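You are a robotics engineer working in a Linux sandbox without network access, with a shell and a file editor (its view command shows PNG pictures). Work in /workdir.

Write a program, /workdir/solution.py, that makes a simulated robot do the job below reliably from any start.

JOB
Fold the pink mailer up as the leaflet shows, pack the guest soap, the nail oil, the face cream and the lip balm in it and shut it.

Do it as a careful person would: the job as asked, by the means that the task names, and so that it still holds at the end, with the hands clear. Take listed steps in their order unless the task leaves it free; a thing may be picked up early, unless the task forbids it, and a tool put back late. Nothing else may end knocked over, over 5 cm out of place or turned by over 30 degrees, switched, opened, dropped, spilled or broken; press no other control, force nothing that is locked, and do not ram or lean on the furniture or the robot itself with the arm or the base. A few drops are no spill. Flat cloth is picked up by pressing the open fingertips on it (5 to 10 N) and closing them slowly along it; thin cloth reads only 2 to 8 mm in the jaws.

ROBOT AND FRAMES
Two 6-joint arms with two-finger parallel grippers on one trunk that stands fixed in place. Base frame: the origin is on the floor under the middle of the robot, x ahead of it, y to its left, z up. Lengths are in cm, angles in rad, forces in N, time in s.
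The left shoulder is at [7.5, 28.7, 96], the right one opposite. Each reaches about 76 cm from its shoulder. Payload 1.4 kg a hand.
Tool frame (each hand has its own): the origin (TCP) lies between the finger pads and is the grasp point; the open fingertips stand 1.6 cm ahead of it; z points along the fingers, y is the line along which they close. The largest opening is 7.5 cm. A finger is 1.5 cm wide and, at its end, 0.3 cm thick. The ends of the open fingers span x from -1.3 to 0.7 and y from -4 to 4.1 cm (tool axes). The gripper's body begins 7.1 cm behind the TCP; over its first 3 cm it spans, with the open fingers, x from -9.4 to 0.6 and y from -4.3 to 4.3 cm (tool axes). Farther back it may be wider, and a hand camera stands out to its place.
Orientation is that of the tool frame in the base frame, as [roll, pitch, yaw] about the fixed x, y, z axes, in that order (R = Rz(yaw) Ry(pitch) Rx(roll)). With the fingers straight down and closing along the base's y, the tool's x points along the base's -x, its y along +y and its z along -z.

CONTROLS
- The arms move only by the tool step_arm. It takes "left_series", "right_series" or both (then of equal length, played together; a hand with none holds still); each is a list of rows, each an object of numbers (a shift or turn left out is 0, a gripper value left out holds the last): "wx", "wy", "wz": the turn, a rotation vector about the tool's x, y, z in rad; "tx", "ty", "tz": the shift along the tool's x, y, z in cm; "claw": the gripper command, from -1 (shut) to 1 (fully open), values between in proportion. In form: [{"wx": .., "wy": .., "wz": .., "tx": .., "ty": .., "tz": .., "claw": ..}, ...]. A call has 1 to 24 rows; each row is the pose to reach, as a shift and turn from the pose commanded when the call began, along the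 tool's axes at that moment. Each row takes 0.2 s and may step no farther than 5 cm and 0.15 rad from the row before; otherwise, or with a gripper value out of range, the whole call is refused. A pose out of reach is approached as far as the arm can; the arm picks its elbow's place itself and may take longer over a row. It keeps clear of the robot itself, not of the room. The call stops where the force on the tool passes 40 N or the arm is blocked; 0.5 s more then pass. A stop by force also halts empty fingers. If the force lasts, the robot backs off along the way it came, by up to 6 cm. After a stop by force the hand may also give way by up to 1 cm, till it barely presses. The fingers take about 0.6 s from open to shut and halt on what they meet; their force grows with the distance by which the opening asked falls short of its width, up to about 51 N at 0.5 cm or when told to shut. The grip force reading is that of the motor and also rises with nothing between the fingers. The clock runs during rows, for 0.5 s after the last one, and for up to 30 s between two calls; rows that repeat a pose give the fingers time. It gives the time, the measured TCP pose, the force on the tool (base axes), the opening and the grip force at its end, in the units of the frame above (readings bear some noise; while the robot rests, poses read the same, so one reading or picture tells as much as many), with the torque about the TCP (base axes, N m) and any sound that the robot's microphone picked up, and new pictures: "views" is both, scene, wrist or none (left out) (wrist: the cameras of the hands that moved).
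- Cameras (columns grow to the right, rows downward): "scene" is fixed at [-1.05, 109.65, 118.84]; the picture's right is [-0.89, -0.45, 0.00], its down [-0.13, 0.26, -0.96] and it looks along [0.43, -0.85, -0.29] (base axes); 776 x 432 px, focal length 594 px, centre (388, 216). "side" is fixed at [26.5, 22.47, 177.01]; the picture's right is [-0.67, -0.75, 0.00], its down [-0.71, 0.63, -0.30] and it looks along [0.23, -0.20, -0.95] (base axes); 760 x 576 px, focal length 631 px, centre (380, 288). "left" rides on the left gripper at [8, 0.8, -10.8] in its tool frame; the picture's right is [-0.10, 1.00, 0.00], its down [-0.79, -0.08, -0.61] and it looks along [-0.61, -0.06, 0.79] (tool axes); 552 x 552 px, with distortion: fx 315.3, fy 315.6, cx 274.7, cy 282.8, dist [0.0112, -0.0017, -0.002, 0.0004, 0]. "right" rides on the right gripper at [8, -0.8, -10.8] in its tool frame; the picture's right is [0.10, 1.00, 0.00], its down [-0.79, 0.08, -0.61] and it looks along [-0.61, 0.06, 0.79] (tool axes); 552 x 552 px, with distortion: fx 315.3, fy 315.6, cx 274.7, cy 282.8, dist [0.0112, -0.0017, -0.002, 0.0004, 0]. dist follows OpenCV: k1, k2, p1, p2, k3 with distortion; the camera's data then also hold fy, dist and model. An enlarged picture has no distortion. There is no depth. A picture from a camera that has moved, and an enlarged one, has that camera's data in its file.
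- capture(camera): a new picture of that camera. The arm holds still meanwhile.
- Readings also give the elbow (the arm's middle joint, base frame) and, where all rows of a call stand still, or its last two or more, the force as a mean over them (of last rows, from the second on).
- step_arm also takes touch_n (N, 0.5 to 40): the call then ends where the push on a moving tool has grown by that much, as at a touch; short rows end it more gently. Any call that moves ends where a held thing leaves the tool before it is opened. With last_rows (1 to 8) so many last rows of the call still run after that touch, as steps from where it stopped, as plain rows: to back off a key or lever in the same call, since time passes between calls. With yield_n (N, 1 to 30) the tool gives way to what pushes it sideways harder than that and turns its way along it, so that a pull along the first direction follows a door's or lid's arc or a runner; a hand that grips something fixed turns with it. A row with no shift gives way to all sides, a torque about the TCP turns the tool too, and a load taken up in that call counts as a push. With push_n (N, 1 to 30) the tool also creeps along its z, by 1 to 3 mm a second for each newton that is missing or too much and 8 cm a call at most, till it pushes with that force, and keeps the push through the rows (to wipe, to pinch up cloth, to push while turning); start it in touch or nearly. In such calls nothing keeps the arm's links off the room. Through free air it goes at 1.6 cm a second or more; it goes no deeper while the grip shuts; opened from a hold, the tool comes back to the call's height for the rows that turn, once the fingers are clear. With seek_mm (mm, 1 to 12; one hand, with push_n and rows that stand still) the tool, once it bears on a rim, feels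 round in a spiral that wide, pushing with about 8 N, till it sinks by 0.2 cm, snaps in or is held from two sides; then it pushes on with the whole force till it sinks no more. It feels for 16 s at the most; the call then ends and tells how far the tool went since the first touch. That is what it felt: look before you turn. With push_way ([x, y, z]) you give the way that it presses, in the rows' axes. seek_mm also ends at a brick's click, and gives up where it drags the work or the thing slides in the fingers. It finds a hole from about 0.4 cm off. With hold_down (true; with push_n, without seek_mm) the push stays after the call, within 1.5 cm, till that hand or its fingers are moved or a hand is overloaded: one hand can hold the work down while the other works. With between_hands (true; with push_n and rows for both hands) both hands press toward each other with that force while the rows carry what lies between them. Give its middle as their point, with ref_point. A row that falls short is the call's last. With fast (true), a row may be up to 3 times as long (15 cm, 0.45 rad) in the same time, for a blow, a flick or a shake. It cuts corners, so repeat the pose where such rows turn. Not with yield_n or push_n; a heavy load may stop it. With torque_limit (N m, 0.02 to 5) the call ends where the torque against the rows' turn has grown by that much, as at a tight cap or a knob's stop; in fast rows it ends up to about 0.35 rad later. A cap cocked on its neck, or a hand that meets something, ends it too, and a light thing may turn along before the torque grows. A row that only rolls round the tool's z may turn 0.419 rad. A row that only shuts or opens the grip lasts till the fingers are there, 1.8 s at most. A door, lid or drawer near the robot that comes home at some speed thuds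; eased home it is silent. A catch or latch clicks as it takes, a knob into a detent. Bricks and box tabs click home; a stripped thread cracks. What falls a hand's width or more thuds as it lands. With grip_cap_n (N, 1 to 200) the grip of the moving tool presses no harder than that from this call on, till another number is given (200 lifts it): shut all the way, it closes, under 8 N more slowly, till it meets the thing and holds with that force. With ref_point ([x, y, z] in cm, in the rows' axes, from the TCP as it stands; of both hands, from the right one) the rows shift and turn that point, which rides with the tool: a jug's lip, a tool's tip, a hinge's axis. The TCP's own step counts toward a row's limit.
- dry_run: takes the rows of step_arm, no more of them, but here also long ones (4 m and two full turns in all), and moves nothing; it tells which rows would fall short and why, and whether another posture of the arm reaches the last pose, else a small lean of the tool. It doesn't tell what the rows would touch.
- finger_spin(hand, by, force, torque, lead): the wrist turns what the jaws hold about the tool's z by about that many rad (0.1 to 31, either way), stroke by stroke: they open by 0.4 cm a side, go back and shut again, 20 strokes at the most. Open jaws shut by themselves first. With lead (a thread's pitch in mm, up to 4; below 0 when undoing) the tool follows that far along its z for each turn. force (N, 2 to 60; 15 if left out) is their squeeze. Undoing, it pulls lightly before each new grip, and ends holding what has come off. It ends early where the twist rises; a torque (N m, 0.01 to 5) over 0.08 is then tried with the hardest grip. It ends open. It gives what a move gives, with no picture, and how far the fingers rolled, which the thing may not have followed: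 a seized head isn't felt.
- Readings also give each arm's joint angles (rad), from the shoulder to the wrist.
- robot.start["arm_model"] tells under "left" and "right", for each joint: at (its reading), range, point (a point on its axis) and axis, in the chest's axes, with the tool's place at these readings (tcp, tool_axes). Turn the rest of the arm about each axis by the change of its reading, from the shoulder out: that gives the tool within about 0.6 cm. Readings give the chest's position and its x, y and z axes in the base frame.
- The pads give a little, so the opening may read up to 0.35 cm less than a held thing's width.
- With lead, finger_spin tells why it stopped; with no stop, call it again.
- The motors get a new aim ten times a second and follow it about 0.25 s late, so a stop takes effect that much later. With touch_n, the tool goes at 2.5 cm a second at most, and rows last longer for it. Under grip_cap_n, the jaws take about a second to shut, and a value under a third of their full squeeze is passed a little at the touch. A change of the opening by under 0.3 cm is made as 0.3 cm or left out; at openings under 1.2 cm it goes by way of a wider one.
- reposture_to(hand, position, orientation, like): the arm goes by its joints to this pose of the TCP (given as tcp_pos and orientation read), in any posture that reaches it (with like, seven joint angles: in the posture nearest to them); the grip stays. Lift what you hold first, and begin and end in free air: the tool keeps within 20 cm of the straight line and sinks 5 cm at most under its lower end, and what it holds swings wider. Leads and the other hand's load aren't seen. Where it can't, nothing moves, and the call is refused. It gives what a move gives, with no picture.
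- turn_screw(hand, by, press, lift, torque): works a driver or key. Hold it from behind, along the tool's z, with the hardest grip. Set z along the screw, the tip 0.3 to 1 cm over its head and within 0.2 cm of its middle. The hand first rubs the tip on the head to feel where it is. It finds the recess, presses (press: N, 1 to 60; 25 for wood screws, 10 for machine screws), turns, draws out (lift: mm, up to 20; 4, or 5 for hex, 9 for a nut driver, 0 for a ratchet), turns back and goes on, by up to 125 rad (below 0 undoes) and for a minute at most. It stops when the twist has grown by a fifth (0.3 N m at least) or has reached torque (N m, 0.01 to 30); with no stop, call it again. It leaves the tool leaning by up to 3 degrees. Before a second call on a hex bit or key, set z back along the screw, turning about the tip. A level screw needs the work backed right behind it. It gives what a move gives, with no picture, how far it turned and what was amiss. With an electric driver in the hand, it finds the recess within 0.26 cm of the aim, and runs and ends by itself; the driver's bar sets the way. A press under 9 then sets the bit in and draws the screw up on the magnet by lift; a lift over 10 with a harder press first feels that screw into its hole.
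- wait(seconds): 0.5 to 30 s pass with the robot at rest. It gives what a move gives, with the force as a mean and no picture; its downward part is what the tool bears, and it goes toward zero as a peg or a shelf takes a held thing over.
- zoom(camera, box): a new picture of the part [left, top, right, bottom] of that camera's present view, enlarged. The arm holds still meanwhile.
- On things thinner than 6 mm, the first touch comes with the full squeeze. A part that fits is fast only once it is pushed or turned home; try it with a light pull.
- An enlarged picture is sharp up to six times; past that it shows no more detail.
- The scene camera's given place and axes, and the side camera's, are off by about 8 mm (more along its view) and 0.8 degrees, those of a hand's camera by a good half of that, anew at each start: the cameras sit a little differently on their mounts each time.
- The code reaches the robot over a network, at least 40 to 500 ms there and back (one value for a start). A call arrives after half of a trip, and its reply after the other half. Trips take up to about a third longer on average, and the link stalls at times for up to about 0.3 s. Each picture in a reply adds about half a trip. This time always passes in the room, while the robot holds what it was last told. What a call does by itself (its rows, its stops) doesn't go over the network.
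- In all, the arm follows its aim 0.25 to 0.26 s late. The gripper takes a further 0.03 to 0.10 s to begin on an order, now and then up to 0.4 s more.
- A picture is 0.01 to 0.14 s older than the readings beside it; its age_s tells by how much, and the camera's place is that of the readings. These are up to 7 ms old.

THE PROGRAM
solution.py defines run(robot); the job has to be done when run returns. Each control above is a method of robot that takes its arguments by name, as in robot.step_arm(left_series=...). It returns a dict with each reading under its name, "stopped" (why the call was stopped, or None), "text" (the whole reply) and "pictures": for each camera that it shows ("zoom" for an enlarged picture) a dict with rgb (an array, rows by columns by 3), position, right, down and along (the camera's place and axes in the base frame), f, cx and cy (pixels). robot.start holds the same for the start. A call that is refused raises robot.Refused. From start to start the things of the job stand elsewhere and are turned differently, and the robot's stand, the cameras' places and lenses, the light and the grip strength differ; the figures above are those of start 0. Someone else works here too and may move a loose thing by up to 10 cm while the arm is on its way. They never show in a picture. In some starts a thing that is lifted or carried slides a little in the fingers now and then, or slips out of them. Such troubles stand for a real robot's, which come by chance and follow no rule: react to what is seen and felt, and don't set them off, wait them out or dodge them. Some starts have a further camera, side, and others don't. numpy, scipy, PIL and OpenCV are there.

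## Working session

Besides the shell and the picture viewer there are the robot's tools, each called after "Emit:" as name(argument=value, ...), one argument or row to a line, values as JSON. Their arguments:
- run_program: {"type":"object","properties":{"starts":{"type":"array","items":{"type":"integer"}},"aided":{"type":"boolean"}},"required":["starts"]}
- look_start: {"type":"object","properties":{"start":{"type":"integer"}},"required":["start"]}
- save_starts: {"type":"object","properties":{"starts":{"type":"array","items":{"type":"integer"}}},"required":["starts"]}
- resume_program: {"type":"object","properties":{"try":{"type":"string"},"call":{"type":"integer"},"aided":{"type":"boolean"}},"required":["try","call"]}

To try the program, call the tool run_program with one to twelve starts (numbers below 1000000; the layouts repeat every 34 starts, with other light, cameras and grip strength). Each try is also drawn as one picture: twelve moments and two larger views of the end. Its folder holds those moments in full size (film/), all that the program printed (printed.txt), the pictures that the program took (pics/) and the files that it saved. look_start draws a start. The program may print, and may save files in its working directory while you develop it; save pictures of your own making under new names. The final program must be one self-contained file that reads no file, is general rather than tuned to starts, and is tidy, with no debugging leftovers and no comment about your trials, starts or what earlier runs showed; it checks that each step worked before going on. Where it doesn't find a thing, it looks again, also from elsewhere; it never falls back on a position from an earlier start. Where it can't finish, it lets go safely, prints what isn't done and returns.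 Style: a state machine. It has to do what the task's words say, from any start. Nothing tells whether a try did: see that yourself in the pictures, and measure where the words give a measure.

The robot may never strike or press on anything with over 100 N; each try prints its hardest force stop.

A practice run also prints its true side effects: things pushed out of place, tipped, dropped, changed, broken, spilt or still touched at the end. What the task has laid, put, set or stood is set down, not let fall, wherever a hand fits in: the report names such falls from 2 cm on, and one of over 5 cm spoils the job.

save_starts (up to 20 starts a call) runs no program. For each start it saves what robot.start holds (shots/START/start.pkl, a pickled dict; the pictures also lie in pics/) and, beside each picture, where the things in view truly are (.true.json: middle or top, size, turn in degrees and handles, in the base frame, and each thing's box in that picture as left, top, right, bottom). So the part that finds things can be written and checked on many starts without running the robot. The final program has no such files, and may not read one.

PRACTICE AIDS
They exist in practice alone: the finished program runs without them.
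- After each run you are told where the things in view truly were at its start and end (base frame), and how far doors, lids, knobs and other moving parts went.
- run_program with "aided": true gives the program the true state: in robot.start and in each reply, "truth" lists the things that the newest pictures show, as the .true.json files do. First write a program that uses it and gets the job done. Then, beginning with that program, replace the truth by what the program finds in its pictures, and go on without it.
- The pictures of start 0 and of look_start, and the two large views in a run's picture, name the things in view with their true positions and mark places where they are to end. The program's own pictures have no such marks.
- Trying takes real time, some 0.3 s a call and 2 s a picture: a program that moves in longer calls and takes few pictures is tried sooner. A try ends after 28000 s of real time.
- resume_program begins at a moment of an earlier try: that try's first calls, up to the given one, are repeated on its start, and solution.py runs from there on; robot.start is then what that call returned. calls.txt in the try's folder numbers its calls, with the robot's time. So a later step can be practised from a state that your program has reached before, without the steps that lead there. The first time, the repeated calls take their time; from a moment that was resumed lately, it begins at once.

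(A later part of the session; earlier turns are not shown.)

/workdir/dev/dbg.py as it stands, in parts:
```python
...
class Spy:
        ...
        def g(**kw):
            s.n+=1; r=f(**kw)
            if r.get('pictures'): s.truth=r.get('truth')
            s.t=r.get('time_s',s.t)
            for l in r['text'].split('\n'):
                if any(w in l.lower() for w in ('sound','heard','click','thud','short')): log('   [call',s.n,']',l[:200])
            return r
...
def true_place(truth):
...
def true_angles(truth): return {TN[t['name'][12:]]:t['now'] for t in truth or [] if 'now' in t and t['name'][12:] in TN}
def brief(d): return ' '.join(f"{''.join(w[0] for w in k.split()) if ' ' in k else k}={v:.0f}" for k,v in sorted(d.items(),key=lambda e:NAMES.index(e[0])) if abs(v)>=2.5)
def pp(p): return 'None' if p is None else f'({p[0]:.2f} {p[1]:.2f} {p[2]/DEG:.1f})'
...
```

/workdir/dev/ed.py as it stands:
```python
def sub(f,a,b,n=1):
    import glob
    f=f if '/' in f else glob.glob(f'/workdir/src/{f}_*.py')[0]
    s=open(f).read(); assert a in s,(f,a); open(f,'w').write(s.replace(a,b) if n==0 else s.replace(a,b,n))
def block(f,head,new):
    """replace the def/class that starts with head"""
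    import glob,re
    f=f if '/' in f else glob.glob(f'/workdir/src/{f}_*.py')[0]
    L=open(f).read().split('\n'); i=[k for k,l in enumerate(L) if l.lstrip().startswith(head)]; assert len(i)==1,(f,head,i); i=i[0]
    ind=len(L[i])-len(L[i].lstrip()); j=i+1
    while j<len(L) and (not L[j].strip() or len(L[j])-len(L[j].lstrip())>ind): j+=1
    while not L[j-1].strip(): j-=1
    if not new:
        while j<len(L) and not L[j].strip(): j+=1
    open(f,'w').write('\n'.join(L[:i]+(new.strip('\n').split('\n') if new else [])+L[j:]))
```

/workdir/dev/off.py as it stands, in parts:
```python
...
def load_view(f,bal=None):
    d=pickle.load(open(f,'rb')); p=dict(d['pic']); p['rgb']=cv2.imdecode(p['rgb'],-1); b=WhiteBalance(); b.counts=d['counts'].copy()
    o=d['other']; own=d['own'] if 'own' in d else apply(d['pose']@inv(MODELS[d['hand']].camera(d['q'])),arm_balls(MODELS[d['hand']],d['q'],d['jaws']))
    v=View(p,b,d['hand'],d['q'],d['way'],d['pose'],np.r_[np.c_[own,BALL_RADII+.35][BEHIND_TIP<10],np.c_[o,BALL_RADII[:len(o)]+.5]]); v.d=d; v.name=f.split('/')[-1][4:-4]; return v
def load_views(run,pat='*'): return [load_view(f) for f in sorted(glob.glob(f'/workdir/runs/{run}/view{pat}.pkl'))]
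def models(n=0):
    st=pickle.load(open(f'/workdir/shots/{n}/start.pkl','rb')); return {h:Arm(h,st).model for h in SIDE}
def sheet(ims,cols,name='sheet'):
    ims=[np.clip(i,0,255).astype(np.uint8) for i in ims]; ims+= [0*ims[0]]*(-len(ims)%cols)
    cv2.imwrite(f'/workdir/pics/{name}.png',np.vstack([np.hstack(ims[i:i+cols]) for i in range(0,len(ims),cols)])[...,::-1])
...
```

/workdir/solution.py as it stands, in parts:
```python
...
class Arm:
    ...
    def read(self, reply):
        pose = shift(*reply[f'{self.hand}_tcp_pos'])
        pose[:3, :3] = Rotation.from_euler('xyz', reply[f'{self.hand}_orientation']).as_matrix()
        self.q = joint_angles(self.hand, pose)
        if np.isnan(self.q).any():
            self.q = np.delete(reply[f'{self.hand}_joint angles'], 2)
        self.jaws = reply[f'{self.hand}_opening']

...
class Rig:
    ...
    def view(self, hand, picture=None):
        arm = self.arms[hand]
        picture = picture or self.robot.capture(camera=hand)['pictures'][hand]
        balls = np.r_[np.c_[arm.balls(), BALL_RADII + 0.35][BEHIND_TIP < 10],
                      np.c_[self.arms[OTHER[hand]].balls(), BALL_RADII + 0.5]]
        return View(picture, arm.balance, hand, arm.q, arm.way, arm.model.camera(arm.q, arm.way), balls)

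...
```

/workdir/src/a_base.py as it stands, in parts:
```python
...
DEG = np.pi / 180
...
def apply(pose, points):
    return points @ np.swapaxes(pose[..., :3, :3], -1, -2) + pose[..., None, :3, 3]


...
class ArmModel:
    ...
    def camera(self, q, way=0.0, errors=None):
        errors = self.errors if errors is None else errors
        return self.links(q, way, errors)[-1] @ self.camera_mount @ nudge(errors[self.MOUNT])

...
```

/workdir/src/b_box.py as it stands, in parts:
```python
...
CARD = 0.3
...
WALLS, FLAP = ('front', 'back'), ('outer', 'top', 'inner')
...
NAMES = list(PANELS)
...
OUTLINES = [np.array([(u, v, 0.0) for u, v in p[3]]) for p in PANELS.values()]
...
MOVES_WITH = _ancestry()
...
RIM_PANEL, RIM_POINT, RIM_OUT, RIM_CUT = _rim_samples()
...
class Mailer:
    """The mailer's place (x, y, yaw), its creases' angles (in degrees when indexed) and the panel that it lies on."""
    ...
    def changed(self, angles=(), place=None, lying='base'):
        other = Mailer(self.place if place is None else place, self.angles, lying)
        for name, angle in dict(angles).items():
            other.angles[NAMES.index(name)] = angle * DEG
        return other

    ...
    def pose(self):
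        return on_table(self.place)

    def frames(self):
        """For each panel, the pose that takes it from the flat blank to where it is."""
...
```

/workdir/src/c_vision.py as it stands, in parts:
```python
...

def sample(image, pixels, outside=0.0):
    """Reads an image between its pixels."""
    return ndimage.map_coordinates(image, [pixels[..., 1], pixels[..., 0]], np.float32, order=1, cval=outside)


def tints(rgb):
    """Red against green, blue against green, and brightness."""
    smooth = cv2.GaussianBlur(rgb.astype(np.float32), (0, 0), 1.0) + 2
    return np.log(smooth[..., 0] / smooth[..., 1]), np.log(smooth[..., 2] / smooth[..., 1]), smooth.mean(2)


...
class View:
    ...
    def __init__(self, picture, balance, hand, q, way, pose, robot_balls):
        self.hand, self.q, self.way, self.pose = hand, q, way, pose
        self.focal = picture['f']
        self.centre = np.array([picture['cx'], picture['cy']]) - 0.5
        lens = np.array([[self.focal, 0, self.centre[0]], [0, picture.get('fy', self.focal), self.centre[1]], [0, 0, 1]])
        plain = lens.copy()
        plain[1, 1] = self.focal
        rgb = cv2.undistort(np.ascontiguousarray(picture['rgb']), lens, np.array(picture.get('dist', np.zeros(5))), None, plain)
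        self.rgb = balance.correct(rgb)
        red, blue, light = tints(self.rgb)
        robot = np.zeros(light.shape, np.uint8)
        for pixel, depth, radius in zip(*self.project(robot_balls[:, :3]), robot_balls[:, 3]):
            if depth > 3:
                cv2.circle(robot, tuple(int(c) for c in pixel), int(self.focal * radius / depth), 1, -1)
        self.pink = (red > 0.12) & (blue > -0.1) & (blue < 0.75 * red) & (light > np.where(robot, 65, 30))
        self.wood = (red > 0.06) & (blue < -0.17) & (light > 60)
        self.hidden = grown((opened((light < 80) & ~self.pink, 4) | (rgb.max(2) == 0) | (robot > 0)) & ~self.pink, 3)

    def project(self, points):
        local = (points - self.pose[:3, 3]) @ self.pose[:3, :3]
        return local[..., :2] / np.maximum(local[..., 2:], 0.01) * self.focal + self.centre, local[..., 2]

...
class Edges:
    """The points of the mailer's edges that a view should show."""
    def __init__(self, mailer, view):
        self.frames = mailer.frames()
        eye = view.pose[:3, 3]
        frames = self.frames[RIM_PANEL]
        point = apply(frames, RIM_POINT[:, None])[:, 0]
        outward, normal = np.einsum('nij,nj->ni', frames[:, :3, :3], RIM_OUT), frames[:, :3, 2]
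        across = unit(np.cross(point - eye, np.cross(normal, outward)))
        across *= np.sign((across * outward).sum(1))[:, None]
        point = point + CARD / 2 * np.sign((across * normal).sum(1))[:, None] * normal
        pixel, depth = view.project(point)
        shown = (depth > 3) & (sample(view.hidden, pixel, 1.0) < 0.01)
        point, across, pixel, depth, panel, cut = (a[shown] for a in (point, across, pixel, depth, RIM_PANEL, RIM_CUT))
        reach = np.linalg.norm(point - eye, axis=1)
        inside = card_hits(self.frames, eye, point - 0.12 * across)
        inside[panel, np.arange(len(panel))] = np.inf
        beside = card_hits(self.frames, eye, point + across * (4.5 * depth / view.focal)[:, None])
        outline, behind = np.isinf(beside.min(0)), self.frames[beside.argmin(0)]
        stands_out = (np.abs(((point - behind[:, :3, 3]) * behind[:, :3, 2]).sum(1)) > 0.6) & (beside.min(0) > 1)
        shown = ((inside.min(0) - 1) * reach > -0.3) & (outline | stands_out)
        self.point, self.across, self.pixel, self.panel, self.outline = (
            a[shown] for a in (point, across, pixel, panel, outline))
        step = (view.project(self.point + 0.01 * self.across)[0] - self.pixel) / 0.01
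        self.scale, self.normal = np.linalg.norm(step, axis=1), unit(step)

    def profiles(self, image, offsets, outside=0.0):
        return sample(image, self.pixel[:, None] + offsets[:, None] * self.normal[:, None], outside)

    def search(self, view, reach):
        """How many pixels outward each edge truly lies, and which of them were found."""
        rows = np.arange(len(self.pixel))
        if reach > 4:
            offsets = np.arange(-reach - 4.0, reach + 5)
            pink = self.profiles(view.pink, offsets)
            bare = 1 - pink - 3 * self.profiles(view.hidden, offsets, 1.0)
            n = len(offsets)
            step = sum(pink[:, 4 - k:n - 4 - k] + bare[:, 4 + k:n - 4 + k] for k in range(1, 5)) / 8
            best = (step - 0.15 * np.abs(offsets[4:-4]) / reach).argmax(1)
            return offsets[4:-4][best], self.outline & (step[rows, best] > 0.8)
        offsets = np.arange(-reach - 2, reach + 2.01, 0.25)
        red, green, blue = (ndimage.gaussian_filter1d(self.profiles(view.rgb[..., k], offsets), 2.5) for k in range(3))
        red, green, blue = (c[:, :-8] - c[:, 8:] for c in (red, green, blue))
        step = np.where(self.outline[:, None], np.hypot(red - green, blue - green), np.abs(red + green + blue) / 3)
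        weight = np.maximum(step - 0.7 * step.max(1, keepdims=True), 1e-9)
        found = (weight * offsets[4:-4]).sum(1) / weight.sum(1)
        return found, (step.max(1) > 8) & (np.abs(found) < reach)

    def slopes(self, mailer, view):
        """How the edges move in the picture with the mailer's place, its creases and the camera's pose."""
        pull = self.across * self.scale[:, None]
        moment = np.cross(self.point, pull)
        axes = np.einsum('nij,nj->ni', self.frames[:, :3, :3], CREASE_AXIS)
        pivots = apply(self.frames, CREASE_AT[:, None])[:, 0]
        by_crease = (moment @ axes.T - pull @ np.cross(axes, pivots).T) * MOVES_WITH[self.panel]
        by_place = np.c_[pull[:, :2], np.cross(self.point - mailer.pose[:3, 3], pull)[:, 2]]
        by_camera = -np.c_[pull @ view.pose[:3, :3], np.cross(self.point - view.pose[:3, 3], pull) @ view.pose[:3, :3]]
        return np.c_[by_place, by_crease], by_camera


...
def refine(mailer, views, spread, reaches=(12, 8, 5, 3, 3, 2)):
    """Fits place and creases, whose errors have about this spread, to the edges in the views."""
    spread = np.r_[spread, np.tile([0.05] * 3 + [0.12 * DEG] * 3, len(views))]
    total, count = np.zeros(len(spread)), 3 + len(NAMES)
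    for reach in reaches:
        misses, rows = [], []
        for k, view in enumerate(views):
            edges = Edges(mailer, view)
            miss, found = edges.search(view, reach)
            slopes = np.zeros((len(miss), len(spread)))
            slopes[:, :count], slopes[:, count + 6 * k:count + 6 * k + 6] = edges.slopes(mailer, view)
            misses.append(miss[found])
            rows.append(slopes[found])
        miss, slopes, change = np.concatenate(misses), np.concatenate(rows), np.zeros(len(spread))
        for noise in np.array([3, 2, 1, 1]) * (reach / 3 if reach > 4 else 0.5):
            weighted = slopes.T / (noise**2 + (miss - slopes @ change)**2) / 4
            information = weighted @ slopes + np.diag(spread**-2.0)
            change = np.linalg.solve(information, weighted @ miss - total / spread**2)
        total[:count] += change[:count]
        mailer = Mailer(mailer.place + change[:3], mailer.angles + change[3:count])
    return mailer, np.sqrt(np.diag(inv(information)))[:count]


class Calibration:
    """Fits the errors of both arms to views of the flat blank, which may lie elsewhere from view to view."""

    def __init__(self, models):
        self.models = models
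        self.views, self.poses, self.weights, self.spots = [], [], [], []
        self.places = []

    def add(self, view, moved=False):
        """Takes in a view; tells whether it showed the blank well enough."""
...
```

View /workdir/pics/sheet.png

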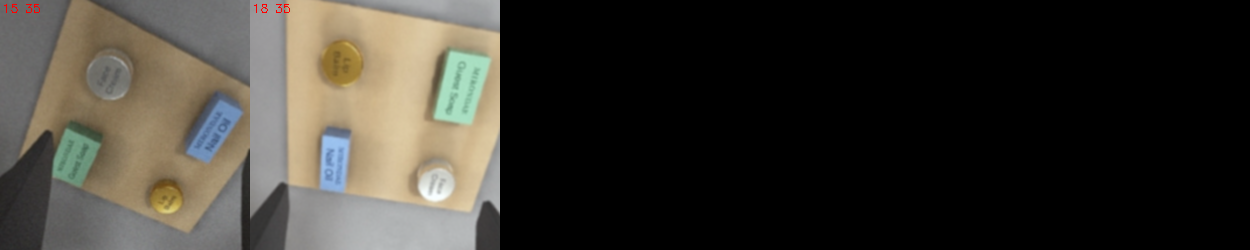

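```bash
cd /workdir && python - <<'E'
import json,glob
for n in range(23):
    T={}
    for f in glob.glob(f'shots/{n}/pics/*.true.json'):
        d=json.load(open(f)); d=d if isinstance(d,list) else d.get('things',d)
        for t in d: T[t['name']]=t
    print(n,' '.join(f"{k.split()[1][:4]}({T[k]['centre'][0]:.0f},{T[k]['centre'][1]:.0f},{T[k].get('yaw',0):.0f})" for k in ('guest soap','nail oil','face cream','lip balm') if k in T),{tuple(T[k]['size']) for k in ('guest soap','nail oil','face cream','lip balm') if k in T}-{(5.4,3.4,2.0),(5.6,2.4,2.4),(3.6,3.6,2.6),(3.4,3.4,1.7)} or '',[k for k in T if 'mailer' not in k and k not in('guest soap','nail oil','face cream','lip balm','gift goods board')] or '')
E
```

```text
0 soap(48,-21,52) oil(61,-21,52) crea(54,-14,52) balm(56,-28,52)  
1 soap(44,-18,-112) oil(32,-22,-112) crea(41,-26,-112) balm(35,-14,-112)  
2 soap(40,-17,58) oil(53,-15,58) crea(45,-10,58) balm(48,-23,58)  
3 soap(63,-20,161) oil(59,-8,161) crea(55,-17,161) balm(67,-10,161)  
4 soap(44,-31,105) oil(52,-20,105) crea(42,-22,105) balm(54,-28,105)  
5 soap(42,-21,-36) oil(43,-34,-36) crea(49,-26,-36) balm(36,-29,-36)  
6 soap(57,-29,-110) oil(44,-34,-110) crea(54,-38,-110) balm(47,-26,-110)  
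7 soap(55,-28,-134) oil(42,-27,-134) crea(48,-34,-134) balm(48,-21,-134)  
8 soap(61,-20,-123) oil(48,-22,-123) crea(56,-27,-123) balm(53,-14,-123)  
9 soap(58,-26,163) oil(53,-14,163) crea(50,-23,163) balm(62,-16,163)  
10 soap(46,-13,3) oil(54,-22,3) crea(54,-12,3) balm(46,-23,3)  
11 soap(49,-26,-115) oil(36,-29,-115) crea(45,-34,-115) balm(40,-21,-115)  
12 soap(45,-35,-140) oil(32,-33,-140) crea(38,-41,-140) balm(39,-28,-140)  
13 soap(48,-22,173) oil(41,-11,173) crea(39,-21,173) balm(49,-12,173)  
14 soap(32,-21,80) oil(43,-14,80) crea(33,-13,80) balm(41,-23,80)  
15 soap(45,-35,157) oil(41,-22,157) crea(37,-32,157) balm(49,-26,157)  
16 soap(33,-39,157) oil(29,-27,157) crea(25,-36,157) balm(37,-30,157)  
17 soap(44,-20,117) oil(49,-8,117) crea(40,-12,117) balm(53,-16,117)  
18 soap(31,-8,0) oil(40,-18,0) crea(40,-8,0) balm(31,-18,0)  
19 soap(44,-23,123) oil(47,-10,123) crea(39,-15,123) balm(52,-18,123)  
20 soap(56,-9,-173) oil(47,0,-173) crea(48,-10,-173) balm(55,1,-173)  
21 soap(57,-16,-143) oil(44,-13,-143) crea(50,-21,-143) balm(51,-8,-143)  
22 soap(49,-6,-81) oil(40,-16,-81) crea(50,-15,-81) balm(39,-8,-81)  
```

```bash
cd /workdir && cat >> dev/off.py <<'E'
def load_looks(pat):
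    """[(name, truth-seeded mailer, [view files])]"""
    out=[]
    for r in sorted(glob.glob(f'/workdir/runs/{pat}')):
        last=None
        for f in sorted(glob.glob(r+'/true*.pkl')):
            d=pickle.load(open(f,'rb')); g=glob.glob(f.replace('true','view')[:-4]+'?.pkl')
            if not g: continue
            if last is None or (d['place']!=last).any() or int(f[-7:-4])>n+5: out.append((r[14:]+':'+f[-7:-4],Mailer(d['place'],d['angles']),[]))
            out[-1][2].append(g[0]); last=d['place']; n=int(f[-7:-4])
    return out
def shape_text(m): return brief({k:m[k] for k in NAMES})
E
cat > /tmp/a.py <<'E'
exec(open('/workdir/dev/off.py').read())
L=load_looks('037_start2')+load_looks('04[589]*')+load_looks('051*'); print(len(L)); ims=[]
for name,m,fs in [L[k] for k in (2,6,9,13,16,21,25,28) if k<len(L)]:
    vs=[load_view(f) for f in fs]; t=time.time(); f,sd=refine(m,vs,np.r_[.5,.5,2*DEG,[3*DEG]*17],(5,3,3,2)); t=time.time()-t
    v=vs[0]; t1=time.time(); e=Edges(f,v); t2=time.time(); miss,found=e.search(v,3); t3=time.time(); ok=found&(np.abs(miss)<1.2)
    print(name,len(vs),f'{t:.2f} {t2-t1:.4f} {t3-t2:.4f}',ok[e.outline].mean().round(2),e.outline.sum(),ok[~e.outline].mean().round(2),(~e.outline).sum())
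    k=2; im=cv2.resize(np.clip(v.rgb,0,255).astype(np.uint8),None,fx=k,fy=k,interpolation=cv2.INTER_CUBIC)
    for p,o in zip(e.pixel,ok): cv2.circle(im,tuple(np.round(((p+.5)*k-.5)*8).astype(int).tolist()),7 if o else 12,(0,255,0) if o else (0,0,255),-1,cv2.LINE_AA,3)
    c=(e.pixel.min(0)+e.pixel.max(0))/2; w=int(np.ptp(e.pixel,axis=0).max()*k+30); ims.append(cv2.resize(cv2.getRectSubPix(im,(w,w),tuple(map(float,c*k))),(400,400),interpolation=cv2.INTER_AREA))
sheet(ims,4)
E
timeout 300 python /tmp/a.py
```

```text
36
037_start2:080 1 0.01 0.0018 0.0011 0.96 191 nan 0
037_start2:147 1 0.01 0.0018 0.0015 0.69 206 0.17 66
037_start2:192 2 0.03 0.0017 0.0012 0.73 181 0.41 29
037_start2:251 1 0.01 0.0015 0.0014 0.66 185 0.28 68
037_start2:291 1 0.01 0.0017 0.0014 0.61 210 0.57 56
045_start18:017 2 0.03 0.0018 0.0017 0.86 208 0.57 89
048_start18:048 1 0.02 0.0021 0.0022 0.73 320 0.6 83
049_start18:020 1 0.02 0.0019 0.0018 0.8 255 0.65 62/tmp/a.py:6: RuntimeWarning: Mean of empty slice.
  print(name,len(vs),f'{t:.2f} {t2-t1:.4f} {t3-t2:.4f}',ok[e.outline].mean().round(2),e.outline.sum(),ok[~e.outline].mean().round(2),(~e.outline).sum())
numpy/_core/_methods.py:144: RuntimeWarning: invalid value encountered in scalar divide
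  ret = ret.dtype.type(ret / rcount)
```

View /workdir/pics/sheet.png

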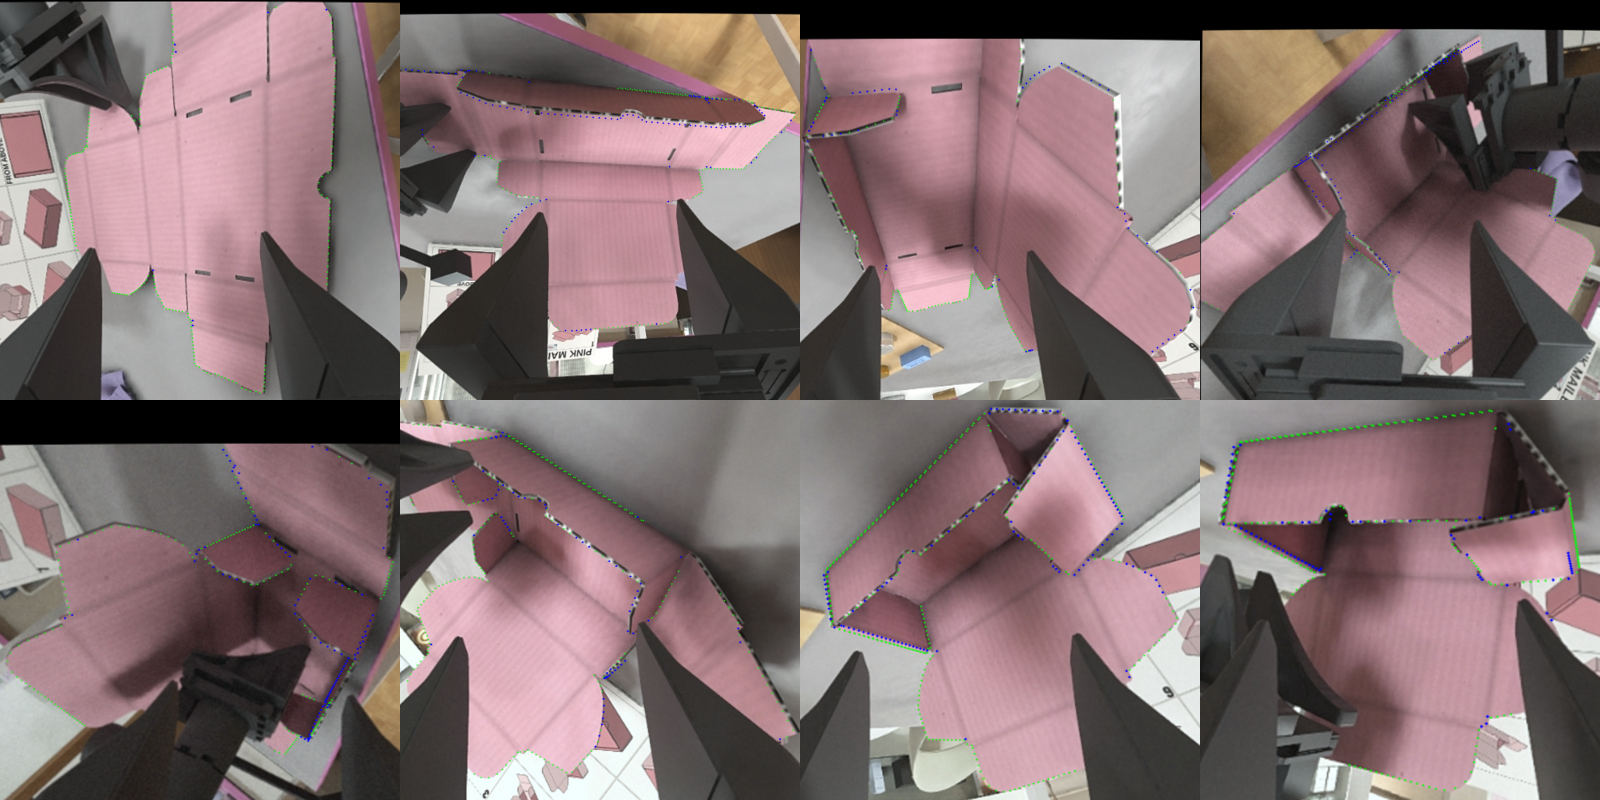

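```bash
cd /workdir && cp src/c_vision.py /tmp/c_old.py && cat > /tmp/cal.py <<'E'
exec(open('/workdir/dev/off.py').read())
for n in (0,2,4,15,18):
    vs=[v for v in load_views(f'037_start{n}','0[0-4]*') if int(v.name[:3])<=44]; M=models(n); cal=Calibration(M); t=time.time(); ok=0
    for v in vs:
        v.pose=M[v.hand].camera(v.q,v.way); ok+=cal.add(v)
    m=Mailer(cal.places[-1]); res=[]
    for v,p in zip(cal.views,cal.poses):
        v.pose=m.pose@p; e=Edges(m,v); miss,f=e.search(v,3); res+=list(np.where(f,miss,3))
    res=np.abs(res); print(n,ok,len(vs),round(cal.misfit),pp(m.place),pp(true_place(vs[0].d['truth'])),len(res),np.median(res).round(3),(res<.8).mean().round(3),f'{time.time()-t:.1f}s')
E
timeout 300 python /tmp/cal.py; python - <<'E'
exec(open('dev/ed.py').read())
block('c','def sample','''
def sample(image, pixels, outside=0.0):
    """Reads an image between its pixels."""
    if pixels.size == 0:
        return np.zeros(pixels.shape[:-1] + image.shape[2:], np.float32)
    chart = pixels.reshape(len(pixels), -1, 2).astype(np.float32)
    read = cv2.remap(np.asarray(image, np.float32), chart, None, cv2.INTER_LINEAR, borderValue=[outside] * 3)
    return read.reshape(pixels.shape[:-1] + image.shape[2:])
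''')
sub('c',"""        point = point + CARD / 2 * np.sign((across * normal).sum(1))[:, None] * normal
        pixel, depth = view.project(point)
        shown = (depth > 3) & (sample(view.hidden, pixel, 1.0) < 0.01)
        point, across, pixel, depth, panel, cut = (a[shown] for a in (point, across, pixel, depth, RIM_PANEL, RIM_CUT))
""","""        normal = normal * np.sign(((eye - point) * normal).sum(1))[:, None]
        point = point + CARD / 2 * np.where(RIM_CUT[:, None], normal, across)
        pixel, depth = view.project(point)
        cut = RIM_CUT & (-CARD * (across * normal).sum(1) * view.focal > 1.5 * depth)
        shown = (depth > 3) & (sample(view.hidden, pixel, 1.0) < 0.01)
        point, across, pixel, depth, panel, cut = (a[shown] for a in (point, across, pixel, depth, RIM_PANEL, cut))
""")
sub('c',"""        shown = ((inside.min(0) - 1) * reach > -0.3) & (outline | stands_out)
        self.point, self.across, self.pixel, self.panel, self.outline = (
            a[shown] for a in (point, across, pixel, panel, outline))""","""        shown = ((inside.min(0) - 1) * reach > -0.3) & (outline | stands_out)
        self.point, self.across, self.pixel, self.panel, self.outline, self.cut = (
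            a[shown] for a in (point, across, pixel, panel, outline, cut))""")
sub('c',"""        offsets = np.arange(-reach - 2, reach + 2.01, 0.25)
        red, green, blue = (ndimage.gaussian_filter1d(self.profiles(view.rgb[..., k], offsets), 2.5) for k in range(3))
        red, green, blue = (c[:, :-8] - c[:, 8:] for c in (red, green, blue))
        step = np.where(self.outline[:, None], np.hypot(red - green, blue - green), np.abs(red + green + blue) / 3)
""","""        offsets = np.arange(-reach - 2, reach + 2.01, 0.25)
        colours = ndimage.gaussian_filter1d(self.profiles(view.rgb, offsets), 2.5, axis=1)
        step = self.contrast(colours[:, :-8] - colours[:, 8:])
""")
sub('c',"""    def search(self, view, reach):""","""    def contrast(self, change):
        \"\"\"The card's pink ends at its outline and at its grey cut faces; elsewhere only the brightness changes.\"\"\"
        return np.where((self.outline | self.cut)[:, None], change @ [0.9, -1.5, 0.6], np.abs(change.mean(2)))

    def search(self, view, reach):""")
E
timeout 300 python /tmp/cal.py
```

```text
0 20 21 76 (38.93 15.15 1.2) (38.82 15.24 1.3) 3855 0.195 0.879 4.8s
2 19 21 50 (42.14 26.84 -5.5) (42.34 26.30 -5.9) 4058 0.213 0.877 4.5s
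4 19 21 55 (41.22 14.63 -4.7) (42.24 14.58 -4.6) 3875 0.197 0.869 4.6s
15 19 20 51 (34.23 8.46 1.1) (35.44 8.72 1.5) 3048 0.219 0.877 4.5s
18 20 21 75 (32.85 25.27 8.5) (33.60 25.70 9.2) 4199 0.209 0.865 4.6s
0 20 21 34 (38.89 15.20 1.2) (38.82 15.24 1.3) 3941 0.173 0.933 4.4s
2 19 21 30 (42.13 26.85 -5.5) (42.34 26.30 -5.9) 4115 0.182 0.922 4.3s
4 20 21 37 (41.22 14.62 -4.6) (42.24 14.58 -4.6) 4249 0.175 0.93 4.7s
15 20 20 34 (34.19 8.45 1.1) (35.44 8.72 1.5) 3323 0.206 0.918 4.6s
18 20 21 54 (32.79 25.20 8.5) (33.60 25.70 9.2) 4268 0.176 0.914 4.6s
```

```bash
cd /workdir && python - <<'E'
exec(open('dev/ed.py').read())
sub('c',"""* MOVES_WITH[self.panel]
""","""* (1.0 * MOVES_WITH[self.panel] - MOVES_WITH[NAMES.index(mailer.lying)])
""")
sub('c',"mailer = Mailer(mailer.place + change[:3], mailer.angles + change[3:count])","mailer = Mailer(mailer.place + change[:3], mailer.angles + change[3:count], mailer.lying)")
sub('c',"""| (robot > 0)) & ~self.pink, 3)
""","""| (robot > 0)) & ~self.pink, 3)
        self.evidence = np.where(self.pink, 1.0, self.hidden - 1.0)[::2, ::2]
""")
sub('c',"""class Calibration:""",'''def overlap(mailer, view):
    """The area of pink within the mailer's silhouette, less the area that is seen not to be pink."""
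    silhouette = np.zeros(view.evidence.shape, np.uint8)
    for frame, outline in zip(mailer.frames(), OUTLINES):
        pixels = np.clip(view.project(apply(frame, outline))[0], -5000, 5000)
        cv2.fillPoly(silhouette, [np.round(4 * pixels).astype(np.int32)], 1, shift=3)
    return view.evidence[silhouette > 0].sum() * (2 * 35 / view.focal)**2


def agreement(mailer, views, slack=1):
    """How well the mailer's silhouette and edges, give or take so many pixels, match the views."""
    total = 0.0
    for view in views:
        edges = Edges(mailer, view)
        total += (edges.support(view, slack) - 0.45).sum() + overlap(mailer, view)
    return total


def variants(mailer, name):
    """The mailer with one crease at other angles; a side flap also curls, and the lid also keeps its slope."""
    if 'outer' in name:
        curls = ((0, 0), (12, 10), (28, 22), (35, 45), (38, 70), (55, 63), (62, 110), (75, 104), (93, 86))
        names = [name.replace('outer', part) for part in FLAP]
        changes = [dict(zip(names, (angle, *curl))) for angle in range(0, 91, 6) for curl in curls if angle >= sum(curl) / 2 - 30]
    else:
        changes = [{name: angle} for angle in range(0, 113, 4)]
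    return [mailer.changed(change, lying=mailer.lying) for change in changes]


def fit_shape(mailer, views, loose):
    """Fits the mailer to the views; the loose creases may be at any angle, the others only on good evidence."""
    def settled(shape):
        spread = np.r_[1.0, 1.0, 4 * DEG, [(6 if name in loose else 2.5) * DEG for name in NAMES]]
        shape = refine(shape, views, spread, (8, 5, 3, 3, 2))[0]
        return agreement(shape, views), shape

    score, mailer = settled(mailer)
    for name in [name for name in [*loose, *NAMES[1:]] if name.split()[-1] not in FLAP[1:]]:
        options = variants(mailer, name)
        option = options[np.argmax([agreement(option, views, 2) for option in options])]
        if np.abs(option.angles - mailer.angles).max() > 3 * DEG:
            merit, option = settled(option)
            if merit > score + (2 if name in loose else 10):
                score, mailer = merit, option
    return mailer


class Calibration:''')
sub('c',"""    def search(self, view, reach):""","""    def support(self, view, slack):
        \"\"\"How clearly each edge shows within so many pixels of its place, from 0 to 1.\"\"\"
        colours = self.profiles(view.smooth, np.arange(-slack - 1.0, slack + 2))
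        clear = colours.mean((1, 2)) * np.where(self.outline | self.cut, 0.07, 0.12) + 3
        return np.clip(1.5 * self.contrast(colours[:, :-2] - colours[:, 2:]).max(1) / clear - 0.5, 0, 1)

    def search(self, view, reach):""")
sub('c',"""        red, blue, light = tints(self.rgb)
        robot =""","""        self.smooth = cv2.GaussianBlur(self.rgb, (0, 0), 0.7)
        red, blue, light = tints(self.rgb)
        robot =""")
E
cat > /tmp/a.py <<'E'
exec(open('/workdir/dev/off.py').read())
L=sum((load_looks(p) for p in sys.argv[1:]),[]); prev=None
for name,m,fs in L:
    vs=[load_view(f) for f in fs]
    if prev is None or prev[0]!=name.split(':')[0][3:]: prev=(name.split(':')[0][3:],m)
    p=prev[1].changed(place=m.place+[.4,-.4,.03]); loose=[k for k in NAMES if abs(p[k]-m[k])>8]; loose+=[k.replace('top','outer') for k in loose if 'top' in k]
    t=time.time(); f=fit_shape(p,vs,loose); t=time.time()-t; T={}
    for v in vs: T.update(true_angles(v.d['truth']))
    sup=np.concatenate([Edges(f,v).support(v,1) for v in vs])
    print(name[9:],len(vs),f'{t:.1f}s sup {sup.mean():.2f}',pp(f.place-m.place),'|',brief({k:f[k] for k in loose}),'| ERR',brief({k:f[k]-T[k] for k in T}),'| ?',brief({k:f[k]-m[k] for k in NAMES if k not in T and abs(f[k]-m[k])>5}))
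    prev=(prev[0],f.changed(T))
E
timeout 580 python /tmp/a.py 037_start2 '04[589]*' '05[01]*'
```

```text
2:056 1 1.4s sup 0.99 (0.00 -0.09 0.2) |  | ERR  | ? 
2:068 1 1.2s sup 0.97 (-0.06 -0.09 0.0) |  | ERR  | ? 
2:080 1 1.3s sup 0.98 (-0.08 0.07 0.4) |  | ERR  | ? 
2:102 1 1.3s sup 0.86 (0.02 0.03 0.3) | front=59 back=29 | ERR  | ? 
2:115 1 1.4s sup 0.95 (-0.05 -0.05 0.2) | front=80 | ERR back=-3 lid=3 | ? 
2:129 2 2.7s sup 0.92 (-0.02 0.16 -0.2) |  | ERR  | ? 
2:147 1 1.6s sup 0.88 (-0.11 0.03 -0.0) | back=85 | ERR ro=-3 | ? lw=-15
2:161 2 3.4s sup 0.95 (-0.04 0.09 -0.1) | lw=15 | ERR  | ? 
2:177 1 1.4s sup 0.69 (-0.03 0.17 -0.0) |  | ERR lfe=-89 | ? 
2:192 2 2.6s sup 0.92 (-0.02 0.06 0.1) |  | ERR  | ? 
2:208 1 1.1s sup 0.91 (0.05 0.07 0.4) | lbe=83 | ERR  | ? 
2:223 1 1.1s sup 0.83 (0.11 -0.07 0.2) |  | ERR rfe=-86 rbe=3 | ? 
2:237 2 2.6s sup 0.91 (-0.09 0.03 0.2) |  | ERR  | ? 
2:251 1 1.2s sup 0.76 (-0.04 -0.04 0.0) | rbe=85 | ERR  | ? tuck=6
2:266 1 1.5s sup 0.89 (0.08 -0.02 0.4) | lo=28 | ERR tuck=4 lw=-3 | ? 
2:279 1 1.4s sup 0.84 (0.04 0.05 0.3) | ro=28 | ERR front=3 | ? 
2:291 1 1.1s sup 0.92 (0.09 -0.29 -0.0) |  | ERR  | ? 
2:304 1 1.1s sup 0.96 (-0.09 0.05 -0.1) | back=84 | ERR  | ? lo=-6
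2:324 1 1.7s sup 0.85 (0.04 -0.23 0.7) | lo=49 lt=35 li=61 | ERR back=-5 lid=4 | ? 
2:339 2 3.0s sup 0.88 (0.02 0.03 0.2) |  | ERR  | ? 
2:367 1 1.9s sup 0.91 (0.01 -0.13 0.1) | ro=52 rt=28 ri=71 | ERR  | ? ri=6
18:017 2 2.8s sup 0.90 (0.08 0.11 0.2) |  | ERR  | ? 
18:063 1 2.1s sup 0.90 (-0.41 -2.13 4.0) | front=82 back=84 lo=50 lt=53 li=56 | ERR ro=-3 | ? lfe=-6 lbe=-6 lo=-35 lt=6 li=-39
18:008 1 2.2s sup 0.92 (0.03 0.16 0.3) | lo=53 lt=35 li=74 ro=92 rt=57 ri=112 | ERR rfe=-5 rbe=-4 rt=-18 ri=8 | ? lo=-37 lt=-33 li=-38
18:024 1 1.3s sup 0.91 (0.08 -0.03 -0.1) |  | ERR li=3 ri=3 | ? 
18:048 1 1.5s sup 0.95 (-0.04 0.07 0.2) |  | ERR  | ? 
18:065 1 1.4s sup 0.91 (-0.00 0.13 0.4) |  | ERR ro=3 | ? 
18:082 1 1.9s sup 0.87 (0.03 0.29 0.5) | ro=94 rt=75 ri=101 | ERR ro=5 rt=-19 ri=16 | ? 
18:020 1 1.7s sup 0.88 (-0.10 0.06 0.3) | lo=51 lt=58 | ERR lfe=24 ro=4 | ? 
18:039 1 2.1s sup 0.93 (0.07 0.07 0.2) | lo=90 lt=93 li=86 | ERR lbe=-8 lt=12 li=-13 | ? 
18:058 1 1.9s sup 0.88 (0.12 0.16 0.2) | lo=91 lt=83 | ERR lt=-11 ro=4 rt=-3 | ? 
18:023 1 1.8s sup 0.92 (0.09 0.22 -0.1) | tuck=56 li=104 | ERR lo=-15 lt=-18 li=18 ro=4 rt=-9 | ? 
18:037 2 2.6s sup 0.91 (0.17 0.05 0.0) |  | ERR lt=3 ro=3 | ? 
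18:032 1 1.4s sup 0.96 (0.07 -0.09 0.2) | lw=86 | ERR lo=-3 | ? 
18:046 2 3.0s sup 0.91 (0.06 0.01 0.1) |  | ERR lt=5 rt=-34 | ? rbe=-23 ri=24
18:078 1 1.8s sup 0.87 (-0.01 0.03 0.0) | rbe=88 ri=112 rw=90 | ERR rt=-34 ri=26 | ? 
18:092 2 3.7s sup 0.90 (0.13 0.03 0.1) |  | ERR lfe=12 | ? 
18:122 1 1.9s sup 0.93 (0.06 -0.03 0.0) | lid=104 tuck=64 | ERR lid=12 tuck=-24 | ? 
```

```bash
cd /workdir && for n in 0 2 4 15 18; do for h in left right; do grep "$h .*track" runs/037_start$n/log.txt | sed 's/.*\[//; s/\]//' | python -c "
import sys,numpy as np
a=np.loadtxt(sys.stdin)[2:]; print('$n $h',a.mean(0).round(2),a.std(0).round(2))"; done; done; sed -n 75,209p src/a_base.py
```

```text
0 left [ 0.05  0.09 -0.11] [0.1  0.09 0.16]
0 right [-0.04  0.08 -0.13] [0.12 0.21 0.26]
2 left [-0.04 -0.01  0.05] [0.09 0.04 0.13]
2 right [0.01 0.03 0.1 ] [0.17 0.26 0.39]
4 left [-0.06  0.02 -0.05] [0.1  0.04 0.08]
4 right [-0.03 -0.04 -0.12] [0.11 0.07 0.15]
15 left [ 0.   -0.02 -0.02] [0.06 0.05 0.08]
15 right [-0.07 -0.07 -0.1 ] [0.07 0.07 0.08]
18 left [-0.01  0.02  0.01] [0.04 0.05 0.09]
18 right [ 0.06 -0.05 -0.1 ] [0.09 0.14 0.27]

inv = np.linalg.inv
DOWN = turn(EY, np.pi)


class Trouble(Exception):
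    """A step could not be carried out."""


# ---------------------------------------------------------------- the arms

SIDE = {'left': 1.0, 'right': -1.0}
OTHER = {'left': 'right', 'right': 'left'}
JOINT_LOW = np.array([-2.583, -1.536, 0.42, -1.536, 0.2, -2.059])
JOINT_HIGH = np.array([3.019, 2.059, 2.75, 1.536, 2.94, 2.059])
JOINT_STIFFNESS = np.array([6600, 6600, 7050, 1030, 1030, 850])  # N cm for each rad
UNREAD_GIVE = 0.06  # the share of a joint's give that its motor does not see
UPPER_ARM, FOREARM, FOREARM_RISE, WRIST_LINK = 26.4, 24.5, 6.0, 7.4
WRIST_TO_TCP = np.array([4.4, 0.0, 16.63])
TIP = 1.6
WIDE = 7.5


def link_poses(hand, q):
    """The poses of the six links at joint angles q; the last is the tool's."""
    s = SIDE[hand]
    q = np.moveaxis(np.asarray(q, float), -1, 0)
    steps = (shift(6, 30 * s, 96) @ turn(EZ, -s * q[0]),
             shift(2) @ turn(EY, q[1]),
             shift(z=UPPER_ARM) @ turn(EY, q[2] - np.pi / 2),
             shift(FOREARM, 0, FOREARM_RISE) @ turn(EY, q[3] - np.pi / 2),
             shift(z=-WRIST_LINK) @ turn(EX, s * (q[4] - np.pi / 2)),
             turn(EZ, s * q[5]) @ DOWN @ shift(*WRIST_TO_TCP))
    return list(itertools.accumulate(steps, np.matmul))


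def tool_pose(hand, q):
    return link_poses(hand, q)[-1]


def tip_of(pose):
    return pose[..., :3, 3] + TIP * pose[..., :3, 2]


def joint_angles(hand, pose):
    """Inverse kinematics; NaN where the pose is too far away."""
    s = SIDE[hand]
    wrist = (pose @ shift(*-WRIST_TO_TCP))[..., :3, 3] - [6, 30 * s, 96]
    bearing = np.arctan2(wrist[..., 1], wrist[..., 0])
    m = turn(EZ, -bearing) @ pose @ DOWN
    pitch = np.arctan2(m[..., 0, 2], m[..., 2, 2])
    lean = -np.arcsin(np.clip(m[..., 1, 2], -1, 1))
    roll = np.arctan2(m[..., 1, 0], m[..., 1, 1])
    out = np.hypot(wrist[..., 0], wrist[..., 1]) - 2 + WRIST_LINK * np.sin(pitch)
    up = wrist[..., 2] + WRIST_LINK * np.cos(pitch)
    span, fore = np.hypot(out, up), np.hypot(FOREARM, FOREARM_RISE)
    with np.errstate(invalid='ignore'):
        shoulder = np.arctan2(out, up) - np.arccos((UPPER_ARM**2 + span**2 - fore**2) / (2 * UPPER_ARM * span))
        elbow = np.arccos((span**2 - UPPER_ARM**2 - fore**2) / (2 * UPPER_ARM * fore))
    elbow = elbow + np.arctan2(FOREARM_RISE, FOREARM)
    return np.stack([-s * bearing, shoulder, elbow, pitch - shoulder - elbow + np.pi, s * lean + np.pi / 2, s * roll], -1)


def joint_room(q):
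    """How far (rad) the joints are from their nearest limit."""
    return np.nan_to_num(np.minimum(q - JOINT_LOW, JOINT_HIGH - q), nan=-9.0).min(-1)


def ease(q, elbow=0.85):
    """Like joint_room, but a stretched arm, which is less exact, counts as a limit too."""
    return np.fmin(joint_room(q), q[..., 2] - elbow)


def gravity_torques(hand, q):
    """The torques (N m) that the arm's weight puts on its joints."""
    links = link_poses(hand, q)
    at = [link[..., :3, 3] for link in links]
    masses = ((1, (at[1] + at[2]) / 2, 1.24), (2, (at[2] + at[3]) / 2, 0.85), (3, (at[3] + at[4]) / 2, 0.46),
              (4, at[4], 0.35), (4, at[4] + 6 * links[5][..., :3, 2], 0.7))
    torques = np.zeros(np.shape(q))
    for j in range(1, 5):
        axis = links[j][..., :3, 1] if j < 4 else SIDE[hand] * links[j][..., :3, 0]
        lever = sum(mass * (middle - at[j]) for link, middle, mass in masses if link >= j)
        torques[..., j] = 0.0981 * (lever[..., 0] * axis[..., 1] - lever[..., 1] * axis[..., 0])
    return torques


def yielding(hand, q, force):
    """How far the soft joints give when the fingertips push with a force (N)."""
    links, s = link_poses(hand, q), SIDE[hand]
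    axes = np.stack([link[..., :3, :3] @ axis for link, axis in zip(links, (-s * EZ, EY, EY, EY, s * EX, -s * EZ))], -2)
    pivots = np.stack([link[..., :3, 3] for link in links[:5] + links[4:5]], -2)
    moves = np.cross(axes, apply(links[5], TIP * EZ[None]) - pivots)
    return (moves * np.asarray(force)[..., None, :]).sum(-1) / JOINT_STIFFNESS


class ArmModel:
    """Where a tool and its camera truly are, given the motors' angles."""

    OFFSET, SAG, PLAY, BACKLASH, FOOT, MOUNT = (slice(k, k + 6) for k in range(0, 36, 6))
    USUAL = np.r_[np.zeros(6), np.array([0, .05, .05, .35, .35, 0, 0, .05, 0, .1, .22, 0,
                                         -.17, -.04, 0, -.04, -.07, -.03]) * DEG, 0, 0, 0, 0, -DEG, 0, np.zeros(6)]
    SPREAD = np.r_[np.array([.4, .7, .7, 2.5, 2, 2, .001, .04, .05, .15, .15, .001, .001, .05, .03, .1, .1, .001,
                             .08, .04, .03, .05, .06, .06]) * DEG,
                   1, .4, .8, .6 * DEG, .6 * DEG, .3 * DEG, .6, .6, .6, .4 * DEG, .4 * DEG, .5 * DEG]

    def __init__(self, hand, camera_mount):
        self.hand = hand
        self.camera_mount = camera_mount
        self.errors = self.USUAL.copy()

    def _foot(self, errors):
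        foot = shift(6, 30 * SIDE[self.hand], 90)
        return foot @ nudge(errors[self.FOOT]) @ inv(foot)

    def _bend(self, q, errors):
        load = gravity_torques(self.hand, q)
        return errors[self.OFFSET] + errors[self.SAG] * load + errors[self.PLAY] * np.tanh(load / 0.1)

    def links(self, q, way=0.0, errors=None):
        errors = self.errors if errors is None else errors
        foot = self._foot(errors)
        return [foot @ link for link in link_poses(self.hand, q + self._bend(q, errors) + errors[self.BACKLASH] * way)]

    def tool(self, q, way=0.0):
        return self.links(q, way)[-1]

    def camera(self, q, way=0.0, errors=None):
        errors = self.errors if errors is None else errors
        return self.links(q, way, errors)[-1] @ self.camera_mount @ nudge(errors[self.MOUNT])

    def joints(self, pose):
        """The motor angles that bring the tool to a true pose."""
        true = joint_angles(self.hand, inv(self._foot(self.errors)) @ pose)
        return true - self._bend(true - self.errors[self.OFFSET], self.errors)
```

```bash
cd /workdir && cat dev/f5.py; grep -h "^--\|true" runs/037_start{2,15}/log.txt | cut -c1-150 | sed 's/| est.*//' | head -90
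```

```text
def stepwise(design,first):
    def d(*a):
        st=design(*a)
        for k in st.keys[first:-1]: k.dwell=k.dwell or .1
        return st
    d.__name__=design.__name__; return d
roll=stepwise(rolling_side,-9)
def next_step(m,done):
    ears=[s+e for s in SIDE for e in (' front ear',' back ear')]
    if max(m[e] for e in ears)<40:
        if m['front']<20: return turning_page,
        if m['front']<74: return raising_front,150,20
        if m['back']<70: return raising_back,152,20
    for e in ears:
        if m[e]<70: return folding_ear,e,143,10
    for s in SIDE:
        if m[s+' outer']<15: return tilting,s,60
    for s in ((raising_front,96,1),(raising_back,96,1)):
        if s not in done: return s
    for s in SIDE:
        if (roll,s) not in done: return roll,s
def main(robot):
    b=restore(robot,CK) if 'CK' in globals() else setup(robot); done=[]
    while (s:=next_step(b.mailer,done)) and done.count(s)<(5 if s[0] is turning_page else 2):
        log('--',s[0].__name__,s[1:]); done.append(s)
        try: b.perform(*s)
        except Trouble as t: log('TROUBLE',t)
        b.look(n=1)
    print(len(done),brief({n:b.mailer[n] for n in NAMES}))
true (42.34 26.30 -5.9) est (42.13 26.84 -5.5) edge 30.5
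-- turning_page ()
113s  true (42.29 26.98 -6.3)  
-- turning_page ()
135s  true (42.40 27.03 -6.5) back=3 
-- turning_page ()
157s  true (43.29 27.20 -8.2) back=10 
-- turning_page ()
212s  true (43.41 27.19 -7.3) front=59 back=30 
-- raising_front (150, 20)
257s  true (43.43 27.19 -7.3) front=81 back=30 
-- raising_back (152, 20)
287s  true (36.61 24.70 17.9) front=79 back=29 
348s  true (36.51 24.60 18.4) lw=16 
-- folding_ear ('left front ear', 143, 10)
378s  true (41.39 20.79 0.7) front=76 back=82 
425s  true (41.39 20.79 0.7) front=75 back=82 lfe=87 
-- folding_ear ('left back ear', 143, 10)
457s  true (39.82 19.02 31.3) front=74 back=80 lfe=87 lw=16 
500s  true (39.82 19.02 31.3) front=74 back=77 lfe=87 lbe=83 lw=16 
-- folding_ear ('right front ear', 143, 10)
549s  true (39.84 19.02 31.3) front=73 back=77 lfe=87 lbe=83 rfe=85 
-- folding_ear ('right back ear', 143, 10)
582s  true (37.19 30.61 -2.0) front=71 back=77 lfe=87 lbe=83 rfe=85 
620s  true (37.14 30.59 -2.3) front=71 lfe=87 lbe=83 rfe=85 rbe=85 
-- tilting ('left', 60)
653s  true (37.04 30.80 -2.8) front=70 back=72 lfe=86 lbe=82 lo=28 rfe=85 rbe=85 
-- tilting ('right', 60)
678s  true (36.51 30.30 -1.8) front=71 back=72 lfe=86 lbe=82 lo=28 lw=16 rfe=85 
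-- raising_front (96, 1)
701s  true (36.49 30.30 -2.0) front=74 back=72 lfe=86 lbe=82 lo=28 rfe=85 rbe=84 ro=29 
-- raising_back (96, 1)
728s  true (36.50 30.31 -1.7) front=74 back=84 lw=16 rfe=85 rbe=85 ro=27 
-- rolling_side ('left',)
767s  true (34.60 28.79 2.3) front=76 back=78 lfe=86 lbe=83 lo=54 lt=31 li=63 rfe=85 rbe=84 ro=27 
-- rolling_side ('right',)
803s  true (35.91 12.08 4.0) front=75 back=74 lfe=86 lo=50 li=60 rfe=85 rbe=84 ro=27 
847s  true (35.97 12.08 4.0) front=77 back=76 lfe=86 lo=50 rfe=85 rbe=85 ro=51 rt=30 ri=66 
true (35.44 8.72 1.5) est (34.22 8.43 1.1) edge 21.25
-- turning_page ()
101s  true (34.32 8.51 0.6)  
-- turning_page ()
122s  true (34.35 8.61 0.5)  
-- turning_page ()
144s  true (34.45 8.71 -0.3)  
-- turning_page ()
165s  true (34.41 8.70 -0.2) back=3 
-- turning_page ()
220s  true (35.00 8.74 -1.0) front=62 back=35 
-- raising_front (150, 20)
273s  true (36.02 8.87 -5.0) front=70 back=34 
-- raising_front (150, 20)
316s  true (36.02 8.88 -5.0) front=82 
-- raising_back (152, 20)
373s  true (35.58 8.80 -4.4) lw=8 
-- folding_ear ('left front ear', 143, 10)
402s  true (40.49 9.82 -7.1) front=78 back=80 lw=8 
444s  true (40.49 9.82 -7.2) front=77 back=80 lfe=86 
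-- folding_ear ('left back ear', 143, 10)
468s  true (34.58 8.68 5.1) front=74 back=79 lfe=86 lw=8 
510s  true (34.58 8.69 5.1) front=74 back=75 lfe=86 lbe=81 
-- folding_ear ('right front ear', 143, 10)
538s  true (40.50 14.24 18.9) front=72 back=75 lfe=86 lbe=81 
579s  true (40.52 14.24 18.9) front=75 back=75 lfe=86 lbe=81 rfe=87 
-- folding_ear ('right back ear', 143, 10)
617s  true (40.54 14.26 19.0) front=75 lfe=86 lbe=81 rfe=87 rbe=84 
-- tilting ('left', 60)
648s  true (40.66 14.19 18.7) front=74 back=74 lfe=86 rfe=87 rbe=83 
-- tilting ('right', 60)
679s  true (41.00 13.84 18.9) front=74 back=74 lfe=86 lbe=81 lo=28 rfe=86 rbe=83 ro=30 
-- raising_front (96, 1)
701s  true (37.56 5.18 25.6) front=74 back=74 lfe=86 rfe=86 rbe=83 ro=29 
726s  true (37.56 5.19 25.6) front=77 back=74 lfe=86 lbe=81 lo=27 lw=8 rfe=86 
-- raising_back (96, 1)
753s  true (37.56 5.16 25.5) front=77 back=73 lfe=86 lbe=80 lo=22 lw=7 rfe=86 rbe=83 ro=28 
-- rolling_side ('left',)
784s  true (45.37 6.21 24.8) front=76 back=71 lfe=86 rfe=86 rbe=83 ro=28 
825s  true (45.40 6.17 24.6) front=76 lfe=86 lbe=81 lo=51 lt=28 li=65 rfe=86 rbe=83 ro=28 
-- rolling_side ('right',)
886s  true (45.40 6.20 24.6) front=77 back=76 lfe=86 lbe=81 lo=51 rfe=87 rbe=84 ro=52 rt=30 ri=65 
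```

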